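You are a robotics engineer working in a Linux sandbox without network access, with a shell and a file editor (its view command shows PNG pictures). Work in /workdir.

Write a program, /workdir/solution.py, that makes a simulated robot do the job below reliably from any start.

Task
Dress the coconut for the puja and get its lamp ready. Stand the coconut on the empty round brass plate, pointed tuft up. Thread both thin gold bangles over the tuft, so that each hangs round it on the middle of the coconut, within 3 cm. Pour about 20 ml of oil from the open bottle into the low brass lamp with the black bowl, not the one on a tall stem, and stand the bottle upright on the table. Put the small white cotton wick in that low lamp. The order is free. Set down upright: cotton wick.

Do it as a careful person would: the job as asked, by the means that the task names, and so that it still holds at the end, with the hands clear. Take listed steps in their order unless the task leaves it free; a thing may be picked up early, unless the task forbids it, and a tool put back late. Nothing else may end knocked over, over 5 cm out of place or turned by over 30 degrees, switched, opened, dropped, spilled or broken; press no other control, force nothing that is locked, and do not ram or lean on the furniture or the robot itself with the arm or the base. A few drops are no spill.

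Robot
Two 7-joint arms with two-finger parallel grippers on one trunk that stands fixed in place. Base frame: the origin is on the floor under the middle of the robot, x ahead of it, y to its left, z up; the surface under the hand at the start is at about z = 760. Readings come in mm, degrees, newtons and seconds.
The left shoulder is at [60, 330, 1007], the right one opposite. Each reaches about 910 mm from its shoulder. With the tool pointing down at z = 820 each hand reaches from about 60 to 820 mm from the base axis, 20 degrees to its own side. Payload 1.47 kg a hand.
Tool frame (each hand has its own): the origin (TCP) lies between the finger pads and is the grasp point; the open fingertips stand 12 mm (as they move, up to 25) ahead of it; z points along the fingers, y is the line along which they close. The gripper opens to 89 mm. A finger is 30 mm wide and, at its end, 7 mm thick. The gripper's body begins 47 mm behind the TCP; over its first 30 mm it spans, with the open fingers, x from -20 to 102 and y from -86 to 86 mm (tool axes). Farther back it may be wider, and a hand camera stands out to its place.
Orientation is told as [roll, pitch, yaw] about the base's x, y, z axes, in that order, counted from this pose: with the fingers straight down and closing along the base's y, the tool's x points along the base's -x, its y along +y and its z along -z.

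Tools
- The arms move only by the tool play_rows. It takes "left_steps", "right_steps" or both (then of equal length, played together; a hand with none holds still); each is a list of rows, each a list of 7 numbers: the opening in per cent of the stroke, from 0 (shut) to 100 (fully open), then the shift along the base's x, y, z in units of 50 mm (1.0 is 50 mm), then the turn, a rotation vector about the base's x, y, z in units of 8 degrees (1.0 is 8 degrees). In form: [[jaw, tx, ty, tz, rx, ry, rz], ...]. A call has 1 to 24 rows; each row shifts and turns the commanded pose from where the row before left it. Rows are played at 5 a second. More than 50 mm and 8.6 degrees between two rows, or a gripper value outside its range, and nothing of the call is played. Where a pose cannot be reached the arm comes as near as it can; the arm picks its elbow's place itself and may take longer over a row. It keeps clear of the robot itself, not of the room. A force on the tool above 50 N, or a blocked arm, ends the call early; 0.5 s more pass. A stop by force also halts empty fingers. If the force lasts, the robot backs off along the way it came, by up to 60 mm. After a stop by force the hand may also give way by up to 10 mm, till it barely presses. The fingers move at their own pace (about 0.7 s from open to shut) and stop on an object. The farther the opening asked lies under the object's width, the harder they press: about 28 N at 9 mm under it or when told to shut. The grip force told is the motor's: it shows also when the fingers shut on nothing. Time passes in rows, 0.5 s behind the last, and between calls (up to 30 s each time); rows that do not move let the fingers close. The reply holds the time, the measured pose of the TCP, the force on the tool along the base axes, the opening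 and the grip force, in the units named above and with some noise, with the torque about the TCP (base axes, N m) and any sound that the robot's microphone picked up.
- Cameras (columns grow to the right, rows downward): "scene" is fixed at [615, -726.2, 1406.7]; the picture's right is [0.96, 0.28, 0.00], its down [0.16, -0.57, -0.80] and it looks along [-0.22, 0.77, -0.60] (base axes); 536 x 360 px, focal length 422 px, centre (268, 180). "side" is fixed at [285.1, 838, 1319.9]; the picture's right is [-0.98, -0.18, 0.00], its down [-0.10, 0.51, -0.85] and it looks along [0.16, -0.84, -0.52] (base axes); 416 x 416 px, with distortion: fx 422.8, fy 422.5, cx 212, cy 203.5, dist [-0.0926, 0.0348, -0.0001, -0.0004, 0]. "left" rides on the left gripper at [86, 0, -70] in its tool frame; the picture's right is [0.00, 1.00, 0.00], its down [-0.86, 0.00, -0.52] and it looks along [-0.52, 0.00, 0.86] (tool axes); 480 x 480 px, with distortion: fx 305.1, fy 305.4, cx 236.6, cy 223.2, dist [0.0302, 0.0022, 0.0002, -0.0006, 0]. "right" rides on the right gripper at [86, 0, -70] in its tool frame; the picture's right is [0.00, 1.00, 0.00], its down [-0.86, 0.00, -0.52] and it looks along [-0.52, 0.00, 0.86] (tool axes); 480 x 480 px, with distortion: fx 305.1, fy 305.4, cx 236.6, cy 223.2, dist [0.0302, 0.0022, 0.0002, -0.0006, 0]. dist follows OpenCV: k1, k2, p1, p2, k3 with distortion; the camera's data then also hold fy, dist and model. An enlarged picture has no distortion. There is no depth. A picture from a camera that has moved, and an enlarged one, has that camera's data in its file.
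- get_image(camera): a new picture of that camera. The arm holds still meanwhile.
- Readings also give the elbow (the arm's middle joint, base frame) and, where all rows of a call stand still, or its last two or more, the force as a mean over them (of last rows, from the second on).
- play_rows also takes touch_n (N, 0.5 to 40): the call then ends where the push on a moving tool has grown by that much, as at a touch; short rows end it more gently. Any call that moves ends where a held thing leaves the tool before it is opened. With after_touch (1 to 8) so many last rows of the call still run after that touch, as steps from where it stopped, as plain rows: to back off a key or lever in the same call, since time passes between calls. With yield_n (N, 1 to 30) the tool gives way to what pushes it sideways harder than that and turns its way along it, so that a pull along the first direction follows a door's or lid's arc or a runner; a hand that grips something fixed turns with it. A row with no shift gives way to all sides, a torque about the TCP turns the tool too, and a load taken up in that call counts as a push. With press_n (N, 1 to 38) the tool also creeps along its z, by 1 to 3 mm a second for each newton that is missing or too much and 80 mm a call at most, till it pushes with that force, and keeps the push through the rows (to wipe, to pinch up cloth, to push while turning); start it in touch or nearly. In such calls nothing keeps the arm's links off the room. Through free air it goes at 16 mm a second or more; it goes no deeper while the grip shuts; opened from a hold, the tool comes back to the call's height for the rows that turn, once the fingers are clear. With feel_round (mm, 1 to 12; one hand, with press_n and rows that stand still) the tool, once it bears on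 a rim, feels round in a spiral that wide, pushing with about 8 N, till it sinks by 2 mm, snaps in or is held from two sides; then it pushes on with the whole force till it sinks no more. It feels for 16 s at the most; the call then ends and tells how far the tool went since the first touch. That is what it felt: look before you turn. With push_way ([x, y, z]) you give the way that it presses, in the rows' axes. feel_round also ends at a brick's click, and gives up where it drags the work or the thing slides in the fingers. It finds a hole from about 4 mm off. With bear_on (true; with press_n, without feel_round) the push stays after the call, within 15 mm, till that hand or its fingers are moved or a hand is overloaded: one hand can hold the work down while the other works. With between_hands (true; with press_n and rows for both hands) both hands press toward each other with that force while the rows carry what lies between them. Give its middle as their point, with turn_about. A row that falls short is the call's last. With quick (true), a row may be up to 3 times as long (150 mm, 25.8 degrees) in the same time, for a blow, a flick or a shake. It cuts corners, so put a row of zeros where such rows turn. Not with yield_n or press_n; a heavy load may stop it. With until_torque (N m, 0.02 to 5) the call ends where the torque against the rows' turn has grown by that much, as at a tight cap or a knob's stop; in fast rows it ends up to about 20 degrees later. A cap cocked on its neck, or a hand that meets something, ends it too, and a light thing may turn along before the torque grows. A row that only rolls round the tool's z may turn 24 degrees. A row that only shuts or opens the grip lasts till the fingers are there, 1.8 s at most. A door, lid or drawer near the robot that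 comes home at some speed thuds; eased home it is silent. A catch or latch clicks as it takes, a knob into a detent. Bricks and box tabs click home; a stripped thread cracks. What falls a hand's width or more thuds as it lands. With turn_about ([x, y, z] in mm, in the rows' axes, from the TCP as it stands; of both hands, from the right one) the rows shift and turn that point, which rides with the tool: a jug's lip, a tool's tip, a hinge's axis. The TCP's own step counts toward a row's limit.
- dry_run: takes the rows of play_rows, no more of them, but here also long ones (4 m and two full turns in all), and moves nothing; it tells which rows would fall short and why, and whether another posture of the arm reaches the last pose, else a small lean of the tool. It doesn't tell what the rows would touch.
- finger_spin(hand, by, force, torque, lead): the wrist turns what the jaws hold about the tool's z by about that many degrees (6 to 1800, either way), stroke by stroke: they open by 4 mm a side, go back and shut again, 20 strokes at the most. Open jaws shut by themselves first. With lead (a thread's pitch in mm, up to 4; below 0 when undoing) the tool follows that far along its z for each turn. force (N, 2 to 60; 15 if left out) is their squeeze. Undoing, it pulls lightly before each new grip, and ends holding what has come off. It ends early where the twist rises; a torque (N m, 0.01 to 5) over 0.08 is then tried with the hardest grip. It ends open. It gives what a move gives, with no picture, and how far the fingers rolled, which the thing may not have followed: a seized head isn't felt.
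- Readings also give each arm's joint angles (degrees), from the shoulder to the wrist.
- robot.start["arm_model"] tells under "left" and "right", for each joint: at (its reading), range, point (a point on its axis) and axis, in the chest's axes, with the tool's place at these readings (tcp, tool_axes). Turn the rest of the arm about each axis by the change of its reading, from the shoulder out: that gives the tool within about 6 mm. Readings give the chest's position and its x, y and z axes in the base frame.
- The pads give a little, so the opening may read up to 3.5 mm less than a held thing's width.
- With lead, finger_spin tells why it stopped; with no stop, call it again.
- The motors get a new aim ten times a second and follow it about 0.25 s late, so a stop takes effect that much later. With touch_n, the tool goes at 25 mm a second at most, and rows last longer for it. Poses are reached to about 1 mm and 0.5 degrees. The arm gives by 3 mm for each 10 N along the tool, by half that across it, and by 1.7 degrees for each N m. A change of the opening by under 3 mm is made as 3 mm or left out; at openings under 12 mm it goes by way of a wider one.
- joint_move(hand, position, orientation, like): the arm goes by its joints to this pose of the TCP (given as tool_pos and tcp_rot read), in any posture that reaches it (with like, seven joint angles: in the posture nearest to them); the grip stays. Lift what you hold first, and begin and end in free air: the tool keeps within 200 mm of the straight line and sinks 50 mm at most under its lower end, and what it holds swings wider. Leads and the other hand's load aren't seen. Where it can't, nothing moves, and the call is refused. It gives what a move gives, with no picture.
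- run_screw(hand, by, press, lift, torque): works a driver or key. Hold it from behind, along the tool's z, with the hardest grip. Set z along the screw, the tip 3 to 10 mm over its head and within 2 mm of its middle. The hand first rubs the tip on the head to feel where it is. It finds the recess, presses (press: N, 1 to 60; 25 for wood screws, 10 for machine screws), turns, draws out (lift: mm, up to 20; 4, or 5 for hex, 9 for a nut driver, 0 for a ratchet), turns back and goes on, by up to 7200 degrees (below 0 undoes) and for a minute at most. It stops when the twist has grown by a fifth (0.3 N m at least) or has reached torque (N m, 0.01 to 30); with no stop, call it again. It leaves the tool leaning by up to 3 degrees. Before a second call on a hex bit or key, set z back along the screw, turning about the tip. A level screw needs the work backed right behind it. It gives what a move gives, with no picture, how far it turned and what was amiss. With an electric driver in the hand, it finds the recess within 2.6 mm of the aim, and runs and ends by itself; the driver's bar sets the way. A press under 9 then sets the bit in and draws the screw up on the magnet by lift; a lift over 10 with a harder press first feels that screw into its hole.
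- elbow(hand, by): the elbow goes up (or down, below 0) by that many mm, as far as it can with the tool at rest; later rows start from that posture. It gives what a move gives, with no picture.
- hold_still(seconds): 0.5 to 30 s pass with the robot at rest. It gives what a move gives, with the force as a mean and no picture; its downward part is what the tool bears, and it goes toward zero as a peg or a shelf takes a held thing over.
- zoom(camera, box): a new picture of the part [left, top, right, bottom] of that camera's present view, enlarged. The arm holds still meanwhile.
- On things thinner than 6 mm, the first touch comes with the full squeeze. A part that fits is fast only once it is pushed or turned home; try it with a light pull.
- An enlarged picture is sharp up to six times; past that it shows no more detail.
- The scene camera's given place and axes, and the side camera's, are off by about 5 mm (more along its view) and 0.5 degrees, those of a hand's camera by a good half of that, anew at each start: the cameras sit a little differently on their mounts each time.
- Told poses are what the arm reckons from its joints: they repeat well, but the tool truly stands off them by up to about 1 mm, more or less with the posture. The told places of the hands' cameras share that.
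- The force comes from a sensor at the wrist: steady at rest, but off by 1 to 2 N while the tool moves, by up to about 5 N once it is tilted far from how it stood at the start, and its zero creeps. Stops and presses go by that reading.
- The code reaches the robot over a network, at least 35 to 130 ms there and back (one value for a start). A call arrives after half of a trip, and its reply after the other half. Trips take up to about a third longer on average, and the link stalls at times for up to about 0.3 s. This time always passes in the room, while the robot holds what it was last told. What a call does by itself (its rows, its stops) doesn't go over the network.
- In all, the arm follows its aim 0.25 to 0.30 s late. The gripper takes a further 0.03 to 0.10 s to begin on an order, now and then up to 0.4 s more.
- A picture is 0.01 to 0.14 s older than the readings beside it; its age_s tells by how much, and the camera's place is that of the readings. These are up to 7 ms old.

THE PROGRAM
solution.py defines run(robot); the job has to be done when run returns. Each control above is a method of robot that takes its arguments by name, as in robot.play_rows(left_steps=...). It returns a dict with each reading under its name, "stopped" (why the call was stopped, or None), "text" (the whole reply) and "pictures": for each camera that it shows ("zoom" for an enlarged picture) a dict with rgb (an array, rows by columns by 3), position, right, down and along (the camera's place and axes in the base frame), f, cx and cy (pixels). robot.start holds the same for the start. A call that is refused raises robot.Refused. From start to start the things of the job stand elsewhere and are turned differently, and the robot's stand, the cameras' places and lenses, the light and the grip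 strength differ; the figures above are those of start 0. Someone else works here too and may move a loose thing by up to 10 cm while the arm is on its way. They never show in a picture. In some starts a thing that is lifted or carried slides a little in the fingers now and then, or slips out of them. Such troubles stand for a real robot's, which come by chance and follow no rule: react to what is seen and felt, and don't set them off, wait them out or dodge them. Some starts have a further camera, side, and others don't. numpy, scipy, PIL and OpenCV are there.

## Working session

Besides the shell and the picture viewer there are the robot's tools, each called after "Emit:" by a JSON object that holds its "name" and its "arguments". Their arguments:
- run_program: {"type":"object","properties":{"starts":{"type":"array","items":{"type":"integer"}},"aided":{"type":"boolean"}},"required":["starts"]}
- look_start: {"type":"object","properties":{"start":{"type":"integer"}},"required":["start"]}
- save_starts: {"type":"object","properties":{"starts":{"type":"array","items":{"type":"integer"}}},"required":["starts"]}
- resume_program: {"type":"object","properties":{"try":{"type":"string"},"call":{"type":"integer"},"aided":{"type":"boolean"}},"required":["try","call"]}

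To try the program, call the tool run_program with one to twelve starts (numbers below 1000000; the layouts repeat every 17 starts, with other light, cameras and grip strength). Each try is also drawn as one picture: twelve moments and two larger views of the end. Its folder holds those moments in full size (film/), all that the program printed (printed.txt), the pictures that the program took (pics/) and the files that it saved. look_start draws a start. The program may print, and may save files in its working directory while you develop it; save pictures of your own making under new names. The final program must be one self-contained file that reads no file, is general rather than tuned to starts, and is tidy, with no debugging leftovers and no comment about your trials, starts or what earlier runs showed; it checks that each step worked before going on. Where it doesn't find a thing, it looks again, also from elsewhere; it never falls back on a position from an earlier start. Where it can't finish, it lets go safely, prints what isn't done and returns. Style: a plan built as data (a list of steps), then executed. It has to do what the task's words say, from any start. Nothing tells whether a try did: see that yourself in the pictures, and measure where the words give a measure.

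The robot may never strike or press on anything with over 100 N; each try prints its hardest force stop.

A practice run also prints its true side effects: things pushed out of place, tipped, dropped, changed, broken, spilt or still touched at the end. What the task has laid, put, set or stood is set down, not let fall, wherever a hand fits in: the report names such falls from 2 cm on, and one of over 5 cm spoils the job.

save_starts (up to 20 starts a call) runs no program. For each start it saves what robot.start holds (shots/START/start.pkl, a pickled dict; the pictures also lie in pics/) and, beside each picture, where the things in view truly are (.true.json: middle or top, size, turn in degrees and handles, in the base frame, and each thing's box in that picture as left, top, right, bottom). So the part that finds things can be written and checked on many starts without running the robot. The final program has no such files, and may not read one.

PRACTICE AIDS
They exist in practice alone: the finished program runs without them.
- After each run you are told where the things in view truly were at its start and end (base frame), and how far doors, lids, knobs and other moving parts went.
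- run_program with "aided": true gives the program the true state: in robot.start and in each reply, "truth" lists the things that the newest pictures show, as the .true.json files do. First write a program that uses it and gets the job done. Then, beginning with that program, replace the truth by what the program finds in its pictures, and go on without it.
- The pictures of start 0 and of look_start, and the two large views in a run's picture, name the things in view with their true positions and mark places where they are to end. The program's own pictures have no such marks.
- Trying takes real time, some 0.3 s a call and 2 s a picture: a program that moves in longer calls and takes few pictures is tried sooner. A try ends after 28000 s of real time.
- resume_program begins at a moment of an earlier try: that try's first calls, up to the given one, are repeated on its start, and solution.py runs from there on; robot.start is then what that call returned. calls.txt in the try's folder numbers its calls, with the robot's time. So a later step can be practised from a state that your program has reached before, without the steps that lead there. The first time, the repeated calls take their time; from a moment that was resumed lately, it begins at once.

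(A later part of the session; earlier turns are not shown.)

Emit:
{"name": "run_program", "arguments": {"starts": [112,113,114,115,116,117,118,119,120,121,122,123]}}

```text
start 112: the program ran to its end; ended at 381 s after 309 calls; force stops 0; side effects: none; picture: runs/030_start112/film.png
truly, at the start (base frame, mm): coconut middle [571.0, 185.0, 838.0], turned 4.0 degrees; brass flower plate middle [545.0, -20.0, 769.0], turned -90.0 degrees; gold bangle middle [435.0, 140.0, 762.0], turned 30.0 degrees; gold bangle middle [473.0, -179.0, 762.0], turned 19.0 degrees; lamp oil bottle middle [541.0, -448.0, 834.0], turned -106.0 degrees; low brass lamp middle [561.0, -342.0, 781.0], turned 151.0 degrees; puja table top [770.0, 0.0, 760.0], turned -90.0 degrees; cotton wick middle [499.0, 328.0, 774.0], turned 13.0 degrees; kubera lamp top [558.0, -347.0, 782.0], turned 151.0 degrees; rubber key tag middle [761.0, -3.0, 783.0], turned to -0.0 degrees (shut 0.0, open 100.0); dimple key middle [783.0, 18.0, 768.0], turned -5.0 degrees; large split ring middle [776.0, -18.0, 769.0], turned to -0.0 degrees (shut 0.0, open 110.0); oil bottle cap middle [650.0, -420.0, 767.0], turned -90.0 degrees; left table drawer middle [550.0, 280.0, 663.0], slid to 0.0 (shut 0.0, open 260.0); right table drawer middle [550.0, -280.0, 663.0], slid to 0.0 (shut 0.0, open 260.0)
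truly, at the end (base frame, mm): coconut middle [544.0, -19.0, 842.0], turned 10.0 degrees; brass flower plate middle [545.0, -20.0, 769.0], turned -90.0 degrees; gold bangle middle [543.0, -18.0, 878.0], turned 22.0 degrees; gold bangle middle [544.0, -19.0, 874.0], turned 32.0 degrees; lamp oil bottle middle [541.0, -447.0, 834.0], turned -105.0 degrees; low brass lamp middle [561.0, -342.0, 781.0], turned 151.0 degrees; puja table top [770.0, 0.0, 760.0], turned -90.0 degrees; cotton wick middle [561.0, -346.0, 796.0], turned -50.0 degrees; kubera lamp top [558.0, -347.0, 782.0], turned 151.0 degrees
truly, parts that move: rubber key tag turns from 0 (shut) to 100 (open) degrees: -0 at the start, -0 to -0 on the way, -0 at the end; large split ring turns from 0 (shut) to 110 (open) degrees: -0 at the start, -0 to -0 on the way, -0 at the end; left table drawer slides from 0 (shut) to 260 (open) mm: 0 at the start, 0 to 0 on the way, 0 at the end; right table drawer slides from 0 (shut) to 260 (open) mm: 0 at the start, 0 to 0 on the way, 0 at the end; locker door turns from 0 (shut) to 120 (open) degrees: 0 at the start, 0 to 0 on the way, 0 at the end; locker lock turns from 0 (shut) to 90 (open) degrees: 0 at the start, 0 to 0 on the way, 0 at the end; medallion turns from 0 (shut) to 100 (open) degrees: 0 at the start, 0 to 0 on the way, 0 at the end
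stand the coconut on the plate: the coconut is not where it was
All steps are done.

start 113: the program ran to its end; ended at 371 s after 294 calls; force stops 0; side effects: none; picture: runs/030_start113/film.png
truly, at the start (base frame, mm): coconut middle [581.0, 327.0, 838.0], turned 166.0 degrees; brass flower plate middle [595.0, 30.0, 769.0], turned -90.0 degrees; gold bangle middle [447.0, 241.0, 762.0], turned 25.0 degrees; gold bangle middle [456.0, -187.0, 762.0], turned -52.0 degrees; lamp oil bottle middle [622.0, -279.0, 834.0], turned 44.0 degrees; low brass lamp middle [562.0, -141.0, 781.0], turned -173.0 degrees; puja table top [820.0, 50.0, 760.0], turned -90.0 degrees; cotton wick middle [646.0, 421.0, 774.0], turned -119.0 degrees; kubera lamp top [563.0, -147.0, 782.0], turned -173.0 degrees
truly, at the end (base frame, mm): coconut middle [595.0, 31.0, 842.0], turned 166.0 degrees; brass flower plate middle [595.0, 30.0, 769.0], turned -90.0 degrees; gold bangle middle [595.0, 31.0, 877.0], turned 9.0 degrees; gold bangle middle [595.0, 31.0, 873.0], turned -38.0 degrees; lamp oil bottle middle [621.0, -278.0, 834.0], turned 45.0 degrees; low brass lamp middle [562.0, -141.0, 781.0], turned -173.0 degrees; puja table top [820.0, 50.0, 760.0], turned -90.0 degrees; cotton wick middle [566.0, -143.0, 796.0], turned 155.0 degrees; kubera lamp top [563.0, -147.0, 782.0], turned -173.0 degrees
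truly, parts that move: rubber key tag turns from 0 (shut) to 100 (open) degrees: -0 at the start, -0 to -0 on the way, -0 at the end; large split ring turns from 0 (shut) to 110 (open) degrees: -0 at the start, -0 to -0 on the way, -0 at the end; medallion turns from 0 (shut) to 100 (open) degrees: 0 at the start, 0 to 0 on the way, 0 at the end
All steps are done.

start 114: the program ran to its end; ended at 685 s after 464 calls; force stops 0; side effects: none; picture: runs/030_start114/film.png
truly, at the start (base frame, mm): coconut middle [492.0, 145.0, 838.0], turned -12.0 degrees; brass flower plate middle [495.0, -20.0, 769.0], turned -90.0 degrees; gold bangle middle [363.0, 244.0, 762.0], turned 9.0 degrees; gold bangle middle [370.0, -262.0, 762.0], turned -7.0 degrees; lamp oil bottle middle [439.0, -348.0, 834.0], turned 136.0 degrees; low brass lamp middle [540.0, -179.0, 781.0], turned 67.0 degrees; puja table top [720.0, 0.0, 760.0], turned -90.0 degrees; cotton wick middle [339.0, 419.0, 774.0], turned -162.0 degrees; kubera lamp top [535.0, -177.0, 782.0], turned 67.0 degrees
truly, at the end (base frame, mm): coconut middle [494.0, -16.0, 842.0], turned -13.0 degrees; brass flower plate middle [495.0, -20.0, 769.0], turned -90.0 degrees; gold bangle middle [494.0, -17.0, 874.0], turned 29.0 degrees; gold bangle middle [494.0, -18.0, 878.0], turned 22.0 degrees; lamp oil bottle middle [439.0, -348.0, 834.0], turned 137.0 degrees; low brass lamp middle [544.0, -217.0, 781.0], turned 86.0 degrees; puja table top [720.0, 0.0, 760.0], turned -90.0 degrees; cotton wick middle [539.0, -217.0, 796.0], turned 108.0 degrees; kubera lamp top [539.0, -216.0, 782.0], turned 86.0 degrees
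truly, parts that move: rubber key tag turns from 0 (shut) to 100 (open) degrees: -0 at the start, -0 to -0 on the way, -0 at the end; large split ring turns from 0 (shut) to 110 (open) degrees: -0 at the start, -0 to -0 on the way, -0 at the end; medallion turns from 0 (shut) to 100 (open) degrees: 0 at the start, 0 to 0 on the way, 0 at the end; cash box lock turns from 0 (shut) to 90 (open) degrees: 0 at the start, 0 to 0 on the way, 0 at the end; cash box lid turns from 0 (shut) to 105 (open) degrees: -0 at the start, -0 to -0 on the way, -0 at the end; locker door turns from 0 (shut) to 120 (open) degrees: 0 at the start, 0 to 0 on the way, 0 at the end
thread the first bangle: stopped in row 5 (left hand): the held thing left the tool; the commanded pose is now the measured one
thread the first bangle: the bangle is not round the tuft
thread the first bangle: the bangle is not round the tuft
thread the first bangle: the bangle is not where it was
thread the second bangle: could not find the bangle
thread the second bangle: could not find the bangle
thread the second bangle: could not find the bangle
thread the second bangle: could not find the bangle
thread the second bangle: could not find the bangle
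thread the second bangle: could not find the bangle
Not done: thread the second bangle

start 115: the program ran to its end; ended at 370 s after 284 calls; force stops 0; side effects: none; picture: runs/030_start115/film.png
truly, at the start (base frame, mm): coconut middle [580.0, 150.0, 838.0], turned -90.0 degrees; brass flower plate middle [545.0, -20.0, 769.0], turned -90.0 degrees; gold bangle middle [395.0, 114.0, 762.0], turned -146.0 degrees; gold bangle middle [440.0, -212.0, 762.0], turned -42.0 degrees; lamp oil bottle middle [510.0, -372.0, 834.0], turned 174.0 degrees; low brass lamp middle [562.0, -199.0, 781.0], turned 65.0 degrees; puja table top [770.0, 0.0, 760.0], turned -90.0 degrees; cotton wick middle [505.0, 306.0, 774.0], turned -20.0 degrees; kubera lamp top [557.0, -196.0, 782.0], turned 65.0 degrees
truly, at the end (base frame, mm): coconut middle [544.0, -17.0, 842.0], turned -88.0 degrees; brass flower plate middle [545.0, -20.0, 769.0], turned -90.0 degrees; gold bangle middle [547.0, -18.0, 877.0], turned -148.0 degrees; gold bangle middle [545.0, -17.0, 873.0], turned -26.0 degrees; lamp oil bottle middle [512.0, -374.0, 834.0], turned 169.0 degrees; low brass lamp middle [562.0, -199.0, 781.0], turned 65.0 degrees; puja table top [770.0, 0.0, 760.0], turned -90.0 degrees; cotton wick middle [557.0, -194.0, 796.0], turned -83.0 degrees; kubera lamp top [557.0, -196.0, 782.0], turned 65.0 degrees
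truly, parts that move: rubber key tag turns from 0 (shut) to 100 (open) degrees: -0 at the start, -0 to -0 on the way, -0 at the end; large split ring turns from 0 (shut) to 110 (open) degrees: -0 at the start, -0 to -0 on the way, -0 at the end; medallion turns from 0 (shut) to 100 (open) degrees: 0 at the start, 0 to 0 on the way, 0 at the end; small split ring turns from 0 (shut) to 80 (open) degrees: -0 at the start, -0 to -0 on the way, -0 at the end
All steps are done.

start 116: the program ran to its end; ended at 364 s after 295 calls; force stops 0; side effects: none; picture: runs/030_start116/film.png
truly, at the start (base frame, mm): coconut middle [528.0, 364.0, 838.0], turned 90.0 degrees; brass flower plate middle [487.0, -9.0, 769.0], turned 180.0 degrees; gold bangle middle [346.0, 172.0, 762.0], turned 40.0 degrees; gold bangle middle [404.0, -273.0, 762.0], turned -125.0 degrees; lamp oil bottle middle [509.0, -377.0, 834.0], turned 79.0 degrees; low brass lamp middle [523.0, -246.0, 781.0], turned -83.0 degrees; puja table top [720.0, 0.0, 760.0], turned -90.0 degrees; cotton wick middle [390.0, 291.0, 774.0], turned 8.0 degrees; kubera lamp top [529.0, -245.0, 782.0], turned -83.0 degrees; oil bottle cap middle [600.0, -420.0, 767.0], turned -90.0 degrees; rubber key tag middle [711.0, -3.0, 783.0], turned to -0.0 degrees (shut 0.0, open 100.0)
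truly, at the end (base frame, mm): coconut middle [484.0, -12.0, 842.0], turned 93.0 degrees; brass flower plate middle [487.0, -9.0, 769.0], turned 180.0 degrees; gold bangle middle [483.0, -12.0, 874.0], turned 32.0 degrees; gold bangle middle [484.0, -10.0, 878.0], turned -97.0 degrees; lamp oil bottle middle [510.0, -378.0, 834.0], turned 78.0 degrees; low brass lamp middle [523.0, -246.0, 781.0], turned -83.0 degrees; puja table top [720.0, 0.0, 760.0], turned -90.0 degrees; cotton wick middle [527.0, -244.0, 796.0], turned -55.0 degrees; kubera lamp top [529.0, -245.0, 782.0], turned -83.0 degrees
truly, parts that move: rubber key tag turns from 0 (shut) to 100 (open) degrees: -0 at the start, -0 to -0 on the way, -0 at the end; locker door turns from 0 (shut) to 120 (open) degrees: 0 at the start, 0 to 0 on the way, 0 at the end; large split ring turns from 0 (shut) to 110 (open) degrees: -0 at the start, -0 to -0 on the way, -0 at the end; medallion turns from 0 (shut) to 100 (open) degrees: 0 at the start, 0 to 0 on the way, 0 at the end; cash box lock turns from 0 (shut) to 90 (open) degrees: 0 at the start, 0 to 0 on the way, 0 at the end; cash box lid turns from 0 (shut) to 105 (open) degrees: -0 at the start, -0 to -0 on the way, -0 at the end
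All steps are done.

start 117: the program ran to its end; ended at 362 s after 287 calls; force stops 0; side effects: none; picture: runs/030_start117/film.png
truly, at the start (base frame, mm): coconut middle [523.0, 276.0, 838.0], turned -83.0 degrees; brass flower plate middle [495.0, 30.0, 769.0], turned -90.0 degrees; gold bangle middle [383.0, 308.0, 762.0], turned 152.0 degrees; gold bangle middle [554.0, -186.0, 762.0], turned 8.0 degrees; lamp oil bottle middle [675.0, -369.0, 834.0], turned 0.0 degrees; low brass lamp middle [390.0, -239.0, 781.0], turned -66.0 degrees; puja table top [720.0, 50.0, 760.0], turned -90.0 degrees; cotton wick middle [373.0, 446.0, 774.0], turned 140.0 degrees; kubera lamp top [395.0, -237.0, 782.0], turned -66.0 degrees
truly, at the end (base frame, mm): coconut middle [497.0, 34.0, 842.0], turned -84.0 degrees; brass flower plate middle [495.0, 30.0, 769.0], turned -90.0 degrees; gold bangle middle [498.0, 31.0, 879.0], turned 152.0 degrees; gold bangle middle [498.0, 37.0, 874.0], turned -47.0 degrees; lamp oil bottle middle [677.0, -370.0, 834.0], turned 0.0 degrees; low brass lamp middle [390.0, -239.0, 781.0], turned -66.0 degrees; puja table top [720.0, 50.0, 760.0], turned -90.0 degrees; cotton wick middle [396.0, -236.0, 796.0], turned 49.0 degrees; kubera lamp top [395.0, -237.0, 782.0], turned -66.0 degrees; oil bottle cap middle [600.0, -370.0, 767.0], turned -90.0 degrees
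truly, parts that move: locker door turns from 0 (shut) to 120 (open) degrees: 0 at the start, 0 to 0 on the way, 0 at the end; rubber key tag turns from 0 (shut) to 100 (open) degrees: -0 at the start, -0 to -0 on the way, -0 at the end; large split ring turns from 0 (shut) to 110 (open) degrees: -0 at the start, -0 to -0 on the way, -0 at the end; medallion turns from 0 (shut) to 100 (open) degrees: 0 at the start, 0 to 0 on the way, 0 at the end; cash box lock turns from 0 (shut) to 90 (open) degrees: 0 at the start, 0 to 0 on the way, 0 at the end; cash box lid turns from 0 (shut) to 105 (open) degrees: -0 at the start, -0 to -0 on the way, -0 at the end
All steps are done.

start 118: the program ran to its end; ended at 441 s after 347 calls; force stops 0; side effects: none; picture: runs/030_start118/film.png
truly, at the start (base frame, mm): coconut middle [580.0, 150.0, 838.0], turned -90.0 degrees; brass flower plate middle [545.0, -20.0, 769.0], turned -90.0 degrees; gold bangle middle [436.0, 227.0, 762.0], turned -46.0 degrees; gold bangle middle [497.0, -194.0, 762.0], turned -157.0 degrees; lamp oil bottle middle [461.0, -283.0, 834.0], turned -82.0 degrees; low brass lamp middle [640.0, -325.0, 781.0], turned -4.0 degrees; puja table top [770.0, 0.0, 760.0], turned -90.0 degrees; cotton wick middle [371.0, 398.0, 774.0], turned 175.0 degrees; kubera lamp top [640.0, -319.0, 782.0], turned -4.0 degrees; oil bottle cap middle [650.0, -420.0, 767.0], turned -90.0 degrees
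truly, at the end (base frame, mm): coconut middle [547.0, -19.0, 842.0], turned -91.0 degrees; brass flower plate middle [545.0, -20.0, 769.0], turned -90.0 degrees; gold bangle middle [547.0, -18.0, 873.0], turned -60.0 degrees; gold bangle middle [546.0, -19.0, 877.0], turned -141.0 degrees; lamp oil bottle middle [460.0, -281.0, 834.0], turned -74.0 degrees; low brass lamp middle [640.0, -325.0, 781.0], turned -4.0 degrees; puja table top [770.0, 0.0, 760.0], turned -90.0 degrees; cotton wick middle [641.0, -320.0, 796.0], turned 91.0 degrees; kubera lamp top [640.0, -319.0, 782.0], turned -4.0 degrees
truly, parts that move: locker door turns from 0 (shut) to 120 (open) degrees: 0 at the start, 0 to 0 on the way, 0 at the end; rubber key tag turns from 0 (shut) to 100 (open) degrees: -0 at the start, -0 to -0 on the way, -0 at the end; large split ring turns from 0 (shut) to 110 (open) degrees: -0 at the start, -0 to -0 on the way, -0 at the end; medallion turns from 0 (shut) to 100 (open) degrees: 0 at the start, 0 to 0 on the way, 0 at the end; cash box lock turns from 0 (shut) to 90 (open) degrees: 0 at the start, 0 to 0 on the way, 0 at the end; cash box lid turns from 0 (shut) to 105 (open) degrees: -0 at the start, -0 to -0 on the way, -0 at the end
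thread the first bangle: stopped in row 6 (left hand): the held thing left the tool; the commanded pose is now the measured one
thread the first bangle: stopped in row 3 (left hand): the held thing left the tool; the commanded pose is now the measured one
stand the wick in the lamp: stopped in row 7 (right hand): the held thing left the tool; the commanded pose is now the measured one
All steps are done.

start 119: the program ran to its end; ended at 368 s after 287 calls; force stops 0; side effects: none; picture: runs/030_start119/film.png
truly, at the start (base frame, mm): coconut middle [473.0, 178.0, 838.0], turned 100.0 degrees; brass flower plate middle [545.0, -20.0, 769.0], turned -90.0 degrees; gold bangle middle [525.0, 370.0, 762.0], turned 53.0 degrees; gold bangle middle [485.0, -191.0, 762.0], turned 9.0 degrees; lamp oil bottle middle [647.0, -316.0, 834.0], turned -137.0 degrees; low brass lamp middle [584.0, -200.0, 781.0], turned -90.0 degrees; puja table top [770.0, 0.0, 760.0], turned -90.0 degrees; cotton wick middle [547.0, 286.0, 774.0], turned 120.0 degrees; kubera lamp top [590.0, -200.0, 782.0], turned -90.0 degrees; rose petal middle [699.0, 347.0, 766.0], turned 66.0 degrees
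truly, at the end (base frame, mm): coconut middle [548.0, -20.0, 842.0], turned 101.0 degrees; brass flower plate middle [545.0, -20.0, 769.0], turned -90.0 degrees; gold bangle middle [547.0, -20.0, 878.0], turned 13.0 degrees; gold bangle middle [549.0, -20.0, 874.0], turned 22.0 degrees; lamp oil bottle middle [646.0, -316.0, 834.0], turned -136.0 degrees; low brass lamp middle [584.0, -200.0, 781.0], turned -90.0 degrees; puja table top [770.0, 0.0, 760.0], turned -90.0 degrees; cotton wick middle [590.0, -200.0, 796.0], turned 67.0 degrees; kubera lamp top [590.0, -200.0, 782.0], turned -90.0 degrees
truly, parts that move: locker door turns from 0 (shut) to 120 (open) degrees: 0 at the start, 0 to 0 on the way, 0 at the end; rubber key tag turns from 0 (shut) to 100 (open) degrees: -0 at the start, -0 to -0 on the way, -0 at the end; large split ring turns from 0 (shut) to 110 (open) degrees: -0 at the start, -0 to -0 on the way, -0 at the end; medallion turns from 0 (shut) to 100 (open) degrees: 0 at the start, 0 to 0 on the way, 0 at the end; cash box lock turns from 0 (shut) to 90 (open) degrees: 0 at the start, 0 to 0 on the way, 0 at the end
All steps are done.

start 120: the program ran to its end; ended at 507 s after 380 calls; force stops 0; side effects: none; picture: runs/030_start120/film.png
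truly, at the start (base frame, mm): coconut middle [580.0, 383.0, 838.0], turned 89.0 degrees; brass flower plate middle [545.0, 30.0, 769.0], turned -90.0 degrees; gold bangle middle [473.0, 240.0, 762.0], turned -89.0 degrees; gold bangle middle [487.0, -137.0, 762.0], turned 12.0 degrees; lamp oil bottle middle [481.0, -489.0, 834.0], turned 22.0 degrees; low brass lamp middle [647.0, -263.0, 781.0], turned 90.0 degrees; puja table top [770.0, 50.0, 760.0], turned -90.0 degrees; cotton wick middle [569.0, 515.0, 774.0], turned -169.0 degrees; kubera lamp top [641.0, -263.0, 782.0], turned 90.0 degrees
truly, at the end (base frame, mm): coconut middle [547.0, 26.0, 842.0], turned 84.0 degrees; brass flower plate middle [545.0, 30.0, 769.0], turned -90.0 degrees; gold bangle middle [547.0, 26.0, 874.0], turned -78.0 degrees; gold bangle middle [547.0, 27.0, 878.0], turned 28.0 degrees; lamp oil bottle middle [483.0, -486.0, 834.0], turned 24.0 degrees; low brass lamp middle [647.0, -263.0, 781.0], turned 90.0 degrees; puja table top [770.0, 50.0, 760.0], turned -90.0 degrees; cotton wick middle [641.0, -261.0, 796.0], turned 79.0 degrees; kubera lamp top [641.0, -263.0, 782.0], turned 90.0 degrees
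truly, parts that move: locker door turns from 0 (shut) to 120 (open) degrees: 0 at the start, 0 to 0 on the way, 0 at the end; rubber key tag turns from 0 (shut) to 100 (open) degrees: -0 at the start, -0 to -0 on the way, -0 at the end; large split ring turns from 0 (shut) to 110 (open) degrees: -0 at the start, -0 to -0 on the way, -0 at the end; medallion turns from 0 (shut) to 100 (open) degrees: 0 at the start, 0 to 0 on the way, 0 at the end; cash box lock turns from 0 (shut) to 90 (open) degrees: 0 at the start, 0 to 0 on the way, 0 at the end; cash box lid turns from 0 (shut) to 105 (open) degrees: -0 at the start, -0 to -0 on the way, -0 at the end
thread the first bangle: stopped in row 3 (right hand): the held thing left the tool; the commanded pose is now the measured one
thread the second bangle: stopped in row 6 (right hand): the held thing left the tool; the commanded pose is now the measured one
thread the second bangle: stopped in row 13 (right hand): the held thing left the tool; the commanded pose is now the measured one
All steps are done.

start 121: the program ran to its end; ended at 631 s after 446 calls; force stops 0; side effects: bangle on the floor; bangle was dropped, not set down; bangle was dropped, not set down; picture: runs/030_start121/film.png
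truly, at the start (base frame, mm): coconut middle [580.0, 200.0, 838.0], turned -90.0 degrees; brass flower plate middle [545.0, 30.0, 769.0], turned -90.0 degrees; gold bangle middle [512.0, 398.0, 762.0], turned 97.0 degrees; gold bangle middle [433.0, -141.0, 762.0], turned -35.0 degrees; lamp oil bottle middle [569.0, -323.0, 834.0], turned -61.0 degrees; low brass lamp middle [421.0, -304.0, 781.0], turned 2.0 degrees; puja table top [770.0, 50.0, 760.0], turned -90.0 degrees; cotton wick middle [397.0, 415.0, 774.0], turned -178.0 degrees; kubera lamp top [421.0, -298.0, 782.0], turned 2.0 degrees
truly, at the end (base frame, mm): coconut middle [542.0, 33.0, 842.0], turned -86.0 degrees; brass flower plate middle [544.0, 31.0, 769.0], turned -90.0 degrees; gold bangle middle [543.0, 35.0, 874.0], turned -109.0 degrees; gold bangle middle [570.0, -304.0, 2.0], turned 77.0 degrees; lamp oil bottle middle [570.0, -324.0, 834.0], turned -66.0 degrees; low brass lamp middle [421.0, -304.0, 781.0], turned 2.0 degrees; puja table top [770.0, 50.0, 760.0], turned -90.0 degrees; cotton wick middle [423.0, -296.0, 796.0], turned 94.0 degrees; kubera lamp top [421.0, -298.0, 782.0], turned 2.0 degrees
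truly, parts that move: locker door turns from 0 (shut) to 120 (open) degrees: 0 at the start, 0 to 0 on the way, 0 at the end; rubber key tag turns from 0 (shut) to 100 (open) degrees: -0 at the start, -0 to -0 on the way, -0 at the end; large split ring turns from 0 (shut) to 110 (open) degrees: -0 at the start, -0 to -0 on the way, -0 at the end; medallion turns from 0 (shut) to 100 (open) degrees: 0 at the start, 0 to 0 on the way, 0 at the end; cash box lock turns from 0 (shut) to 90 (open) degrees: 0 at the start, 0 to 0 on the way, 0 at the end; cash box lid turns from 0 (shut) to 105 (open) degrees: -0 at the start, -0 to -0 on the way, -0 at the end
thread the first bangle: stopped in row 4 (right hand): the held thing left the tool; the commanded pose is now the measured one
thread the first bangle: stopped in row 7 (right hand): the held thing left the tool; the commanded pose is now the measured one
thread the first bangle: stopped in row 5 (left hand): the held thing left the tool; the commanded pose is now the measured one
thread the first bangle: could not find the bangle
thread the first bangle: could not find the bangle
thread the first bangle: stopped in row 10 (left hand): the held thing left the tool; the commanded pose is now the measured one
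thread the second bangle: stopped in row 14 (left hand): the held thing left the tool; the commanded pose is now the measured one
Not done: thread the first bangle

start 122: the program ran to its end; ended at 358 s after 271 calls; force stops 0; side effects: none; picture: runs/030_start122/film.png
truly, at the start (base frame, mm): coconut middle [560.0, 274.0, 838.0], turned -3.0 degrees; brass flower plate middle [485.0, 7.0, 769.0], turned 33.0 degrees; gold bangle middle [433.0, 361.0, 762.0], turned 129.0 degrees; gold bangle middle [408.0, -211.0, 762.0], turned 148.0 degrees; lamp oil bottle middle [470.0, -475.0, 834.0], turned 141.0 degrees; low brass lamp middle [445.0, -353.0, 781.0], turned -7.0 degrees; puja table top [770.0, 50.0, 760.0], turned -90.0 degrees; cotton wick middle [545.0, 381.0, 774.0], turned 141.0 degrees; kubera lamp top [446.0, -347.0, 782.0], turned -7.0 degrees; oil bottle cap middle [650.0, -370.0, 767.0], turned -90.0 degrees
truly, at the end (base frame, mm): coconut middle [485.0, 6.0, 842.0], turned -5.0 degrees; brass flower plate middle [485.0, 7.0, 769.0], turned 33.0 degrees; gold bangle middle [484.0, 7.0, 878.0], turned 87.0 degrees; gold bangle middle [486.0, 6.0, 874.0], turned 170.0 degrees; lamp oil bottle middle [469.0, -476.0, 834.0], turned 141.0 degrees; low brass lamp middle [445.0, -353.0, 781.0], turned -7.0 degrees; puja table top [770.0, 50.0, 760.0], turned -90.0 degrees; cotton wick middle [449.0, -349.0, 796.0], turned 52.0 degrees; kubera lamp top [446.0, -347.0, 782.0], turned -7.0 degrees
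truly, parts that move: rubber key tag turns from 0 (shut) to 100 (open) degrees: -0 at the start, -0 to -0 on the way, -0 at the end; large split ring turns from 0 (shut) to 110 (open) degrees: -0 at the start, -0 to -0 on the way, -0 at the end; medallion turns from 0 (shut) to 100 (open) degrees: 0 at the start, 0 to 0 on the way, 0 at the end; left table drawer slides from 0 (shut) to 260 (open) mm: 0 at the start, 0 to 0 on the way, 0 at the end
All steps are done.

start 123: the program ran to its end; ended at 385 s after 309 calls; force stops 0; side effects: none; picture: runs/030_start123/film.png
truly, at the start (base frame, mm): coconut middle [529.0, 201.0, 838.0], turned -107.0 degrees; brass flower plate middle [545.0, 30.0, 769.0], turned -90.0 degrees; gold bangle middle [475.0, 333.0, 762.0], turned 0.0 degrees; gold bangle middle [418.0, -161.0, 762.0], turned -65.0 degrees; lamp oil bottle middle [426.0, -397.0, 834.0], turned -117.0 degrees; low brass lamp middle [550.0, -290.0, 781.0], turned -137.0 degrees; puja table top [770.0, 50.0, 760.0], turned -90.0 degrees; cotton wick middle [630.0, 363.0, 774.0], turned -159.0 degrees; kubera lamp top [554.0, -294.0, 782.0], turned -137.0 degrees; rubber key tag middle [761.0, 47.0, 783.0], turned to -0.0 degrees (shut 0.0, open 100.0)
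truly, at the end (base frame, mm): coconut middle [545.0, 29.0, 842.0], turned -105.0 degrees; brass flower plate middle [545.0, 30.0, 769.0], turned -90.0 degrees; gold bangle middle [544.0, 29.0, 877.0], turned -33.0 degrees; gold bangle middle [545.0, 29.0, 873.0], turned -43.0 degrees; lamp oil bottle middle [426.0, -397.0, 834.0], turned -121.0 degrees; low brass lamp middle [550.0, -290.0, 781.0], turned -137.0 degrees; puja table top [770.0, 50.0, 760.0], turned -90.0 degrees; cotton wick middle [556.0, -292.0, 796.0], turned 134.0 degrees; kubera lamp top [554.0, -294.0, 782.0], turned -137.0 degrees
truly, parts that move: rubber key tag turns from 0 (shut) to 100 (open) degrees: -0 at the start, -0 to -0 on the way, -0 at the end; locker door turns from 0 (shut) to 120 (open) degrees: 0 at the start, 0 to 0 on the way, 0 at the end; large split ring turns from 0 (shut) to 110 (open) degrees: -0 at the start, -0 to -0 on the way, -0 at the end; medallion turns from 0 (shut) to 100 (open) degrees: 0 at the start, 0 to 0 on the way, 0 at the end; small split ring turns from 0 (shut) to 80 (open) degrees: -0 at the start, -0 to -0 on the way, -0 at the end
stand the wick in the lamp: stopped in row 5 (right hand): the held thing left the tool; the commanded pose is now the measured one
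All steps are done.
```

```bash
cd /workdir; cat runs/030_start121/printed.txt | cut -c1-200 | tail -15; grep -v "^ " runs/030_start121/log.txt | grep -n -v -E "^(pour|rise|rim|cradle|dry|in hand|edge|plate \[|lamp \[|bottle \[|coconut \[|wick \[)" | cut -c1-220 | sed -n 10,110p
```

```text
thread the first bangle: stopped in row 4 (right hand): the held thing left the tool; the commanded pose is now the measured one
thread the first bangle: stopped in row 7 (right hand): the held thing left the tool; the commanded pose is now the measured one
thread the first bangle: stopped in row 5 (left hand): the held thing left the tool; the commanded pose is now the measured one
thread the first bangle: could not find the bangle
thread the first bangle: could not find the bangle
thread the first bangle: stopped in row 10 (left hand): the held thing left the tool; the commanded pose is now the measured one
thread the second bangle: stopped in row 14 (left hand): the held thing left the tool; the commanded pose is now the measured one
Not done: thread the first bangle
147:confirm coconut [583.5 198.  760. ] [Sighting(score=0.9550487399101257, at=array([579. , 200.5, 760. ]))]
148:spokes 2.4711497
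149:unfolded left Pose(at=array([ 480.2,  200.3, 1079.7]), heading=-89.82109156128246, tilt=52.10005826179394) [  -5.    -9.2   -2.6  120.5   51.7   82.5 -111.2] 125.8 None
150:unfolded right Pose(at=array([ 479.9, -199.9, 1080.2]), heading=89.84218294116029, tilt=52.10023304716918) [  -3.5   -9.4   -3.9  120.6   51.5   82.3 -111. ] 128.9 None
153:confirm coconut [579.  200.5 760. ] [Sighting(score=0.8106173872947693, at=array([580. , 191.5, 760. ]))]
154:confirm coconut [580.  191.5 760. ] [Sighting(score=0.7370502948760986, at=array([575.5, 212. , 760. ]))]
168:plate under [543.5  30.5 760. ] [Sighting(score=0.2749502658843994, at=array([546.5,  28.5, 760. ])), Sighting(score=0.2520916163921356, at=array([541.5,  33.5, 760. ]))]
182:bangle [(0.58, [512.0, 396.0]), (0.63, [438.0, -138.0])]
185:confirm plate [544.5  31.5 760. ] [Sighting(score=0.9071539640426636, at=array([544.,  30., 760.]))]
186:confirm coconut [547.5  27.  760. ] [Sighting(score=0.9130841493606567, at=array([542. ,  31.5, 760. ]))]
187:spokes 2.4677734
192:bangle [(0.57, [512.0, 396.0]), (0.64, [438.0, -138.0])]
195:confirm coconut [547.5  27.  760. ] [Sighting(score=0.9309754967689514, at=array([542.5,  36.5, 760. ]))]
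196:spokes 2.6914692
197:confirm bangle [ 438. -138.  760.] [Sighting(score=0.9858388900756836, at=array([ 433.5, -138. ,  760. ]))]
198:confirm bangle [ 433.5 -138.   760. ] [Sighting(score=0.9431405663490295, at=array([ 433.5, -137.5,  760. ]))]
199:table [ 433.5 -136.4  772.6]
200:SETBACK thread the first bangle stopped in row 4 (right hand): the held thing left the tool; the commanded pose is now the measured one
205:bangle [(0.58, [512.0, 396.0]), (0.68, [436.0, -129.0])]
208:confirm coconut [547.5  25.5 760. ] [Sighting(score=0.9433078169822693, at=array([543.,  37., 760.]))]
209:spokes 2.7490509
210:confirm bangle [ 436.5 -129.   760. ] [Sighting(score=0.9779324531555176, at=array([ 434. , -130.5,  760. ]))]
211:confirm bangle [ 434.  -130.5  760. ] [Sighting(score=0.9502087831497192, at=array([ 435. , -130.5,  760. ]))]
212:table [ 435.2 -129.6  772.4]
213:SETBACK thread the first bangle stopped in row 7 (right hand): the held thing left the tool; the commanded pose is now the measured one
218:bangle [(0.57, [512.0, 396.0])]
221:confirm coconut [547.5  25.5 760. ] [Sighting(score=0.9140748381614685, at=array([541.5,  32.5, 760. ]))]
222:spokes 2.5065563
223:confirm bangle [511.5 396.  760. ] [Sighting(score=0.978646457195282, at=array([511.5, 397.5, 760. ]))]
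224:confirm bangle [511.5 397.5 760. ] [Sighting(score=0.9545761942863464, at=array([513., 398., 760.]))]
225:table [511.7 396.3 772.8]
226:carry at 793.3
227:SETBACK thread the first bangle stopped in row 5 (left hand): the held thing left the tool; the commanded pose is now the measured one
232:bangle []
235:confirm plate [543.  33. 760.] [Sighting(score=0.8388465046882629, at=array([544.5,  29.5, 760. ]))]
236:stray 0.74 135 64.0
237:hook right (135.0, 64.0) Pose(at=array([487.6,  86.4, 808.1]), heading=135.0, tilt=-20) 6.034363907889002
242:bangle []
249:bangle []
256:bangle []
263:bangle []
266:SETBACK thread the first bangle could not find the bangle
271:bangle []
274:confirm plate [541.5  33.  760. ] [Sighting(score=0.8728410005569458, at=array([543.5,  31. , 760. ]))]
275:stray 0.75 134 68.0
276:hook right (134.0, 68.0) Pose(at=array([484.8,  91.8, 808.1]), heading=134.0, tilt=-20) 0.0
281:bangle []
288:bangle []
295:bangle []
302:bangle []
305:SETBACK thread the first bangle could not find the bangle
310:bangle []
313:confirm plate [543.  33. 760.] [Sighting(score=0.8930044174194336, at=array([542. ,  30.5, 760. ]))]
314:stray 0.93 134 90.0
315:hook right (134.0, 90.0) Pose(at=array([470.5, 104.6, 784. ]), heading=134.0, tilt=0) 8.591672846793916
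320:bangle [(0.36, [456.0, 122.0])]
323:confirm coconut [547.5  27.  760. ] [Sighting(score=0.912468433380127, at=array([541.5,  33.5, 760. ]))]
324:spokes 2.479863
325:confirm bangle [456.  121.5 760. ] [Sighting(score=0.7833849191665649, at=array([455.5, 121. , 760. ]))]
326:confirm bangle [455.5 121.  760. ] [Sighting(score=0.7127487659454346, at=array([454., 122., 760.]))]
327:table [454.3 121.5 772. ]
328:carry at 812.5
329:SETBACK thread the first bangle stopped in row 10 (left hand): the held thing left the tool; the commanded pose is now the measured one
334:bangle [(0.41, [452.0, 124.0])]
337:confirm coconut [547.5  27.  760. ] [Sighting(score=0.9187136888504028, at=array([540.5,  33. , 760. ]))]
338:spokes 2.4951415
339:confirm bangle [451.5 124.5 760. ] [Sighting(score=0.9517313241958618, at=array([452. , 124.5, 760. ]))]
340:confirm bangle [452.  124.5 760. ] [Sighting(score=0.8656238317489624, at=array([450.5, 126. , 760. ]))]
341:table [451.  126.5 772. ]
342:carry at 812.5
343:SETBACK thread the second bangle stopped in row 14 (left hand): the held thing left the tool; the commanded pose is now the measured one
348:bangle [(0.34, [454.0, 117.0])]
351:confirm coconut [547.5  25.5 760. ] [Sighting(score=0.9280880689620972, at=array([541. ,  33.5, 760. ]))]
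352:spokes 2.5457504
353:confirm bangle [454.5 117.  760. ] [Sighting(score=0.7713167667388916, at=array([454. , 117.5, 760. ]))]
354:confirm bangle [454.  117.5 760. ] [Sighting(score=0.699011504650116, at=array([453., 119., 760.]))]
355:table [453.5 119.  771.9]
356:carry at 812.4
357:confirm coconut [541.   33.5 760. ] [Sighting(score=0.5763606429100037, at=array([532.5,  39.5, 760. ]))]
358:hung [Sighting(score=0.8883479237556458, at=array([542.,  35., 760.]))]
359:stray 0.05 216 54.0
364:bangle []
371:bangle []
374:confirm wick [397.5 412.5 760. ] [Sighting(score=0.9895771145820618, at=array([397. , 415.5, 760. ]))]
375:confirm wick [397.  415.5 760. ] [Sighting(score=0.9463919401168823, at=array([398. , 415.5, 760. ]))]
376:wick width 2.4
377:carry at 812.0
378:wick down [419.1 134.5 795.4] [420. 135. 797.]
383:bangle []
386:confirm lamp [ 423.  -295.5  760. ] [Sighting(score=0.8897262811660767, at=array([ 422.5, -295.5,  760. ]))]
387:confirm wick [418.5 136.5 760. ] [Sighting(score=0.9653245210647583, at=array([419., 139., 760.]))]
388:confirm wick [419. 139. 760.] [Sighting(score=0.9335547685623169, at=array([418.5, 139.5, 760. ]))]
389:wick width 2.4
390:carry at 864.0
391:confirm lamp [ 422.5 -295.5  760. ] [Sighting(score=0.6804682612419128, at=array([ 425.5, -295. ,  760. ]))]
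392:wick down [ 425.3 -295.7  818. ] [ 425.5 -295.   819. ]
393:wick Sighting(score=0.910719633102417, at=array([ 425.5, -292.5,  782. ])) stem 0.0
398:bangle []
401:confirm plate [543.   31.5 760. ] [Sighting(score=0.9041461944580078, at=array([543. ,  30.5, 760. ]))]
402:confirm coconut [547.5  27.  760. ] [Sighting(score=0.7621970772743225, at=array([541. ,  32.5, 760. ]))]
403:spokes 2.14433
```

View /workdir/runs/030_start121/film.png

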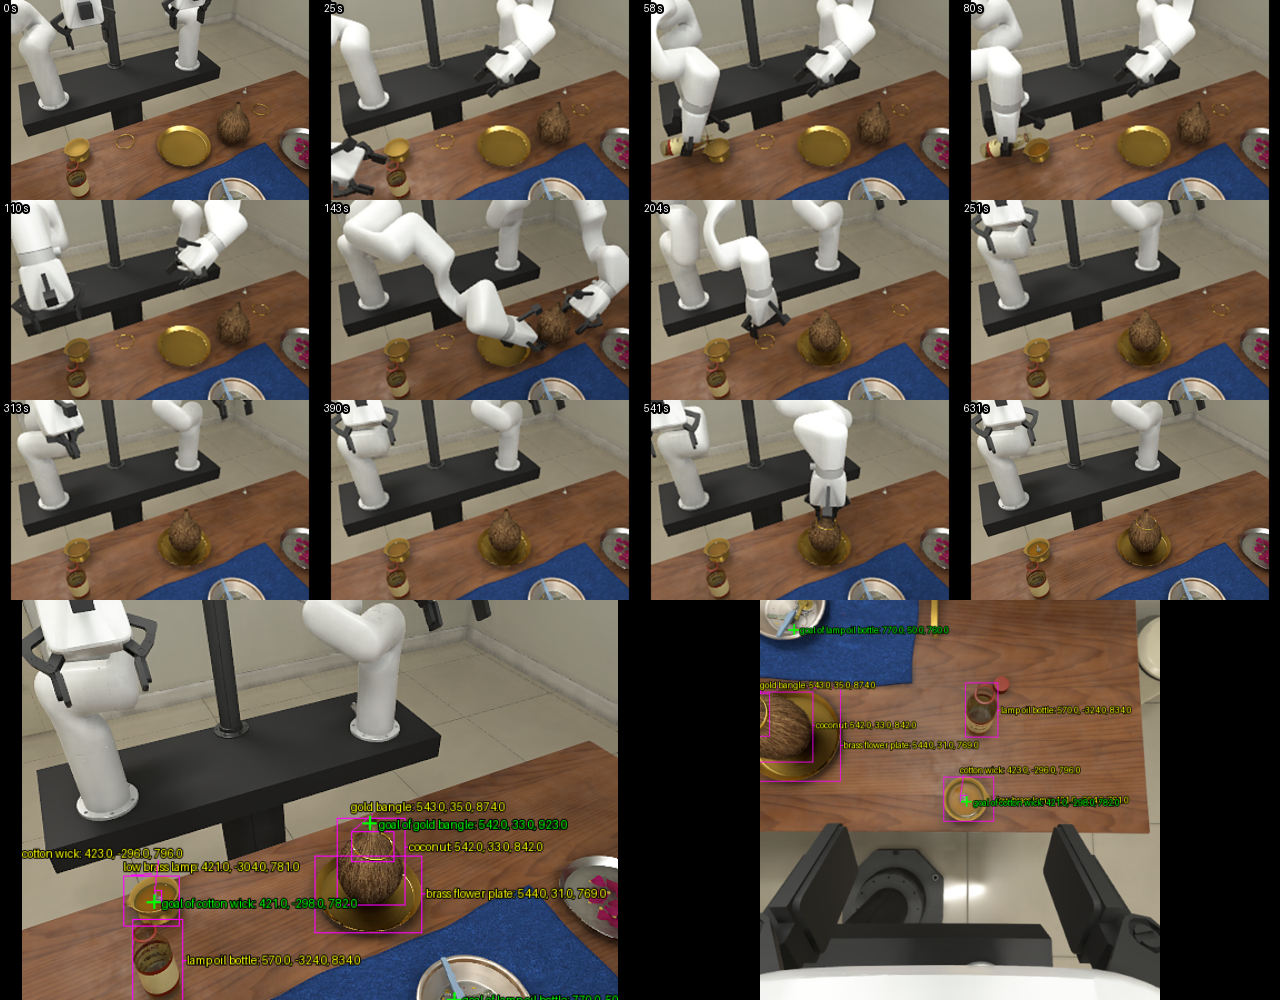

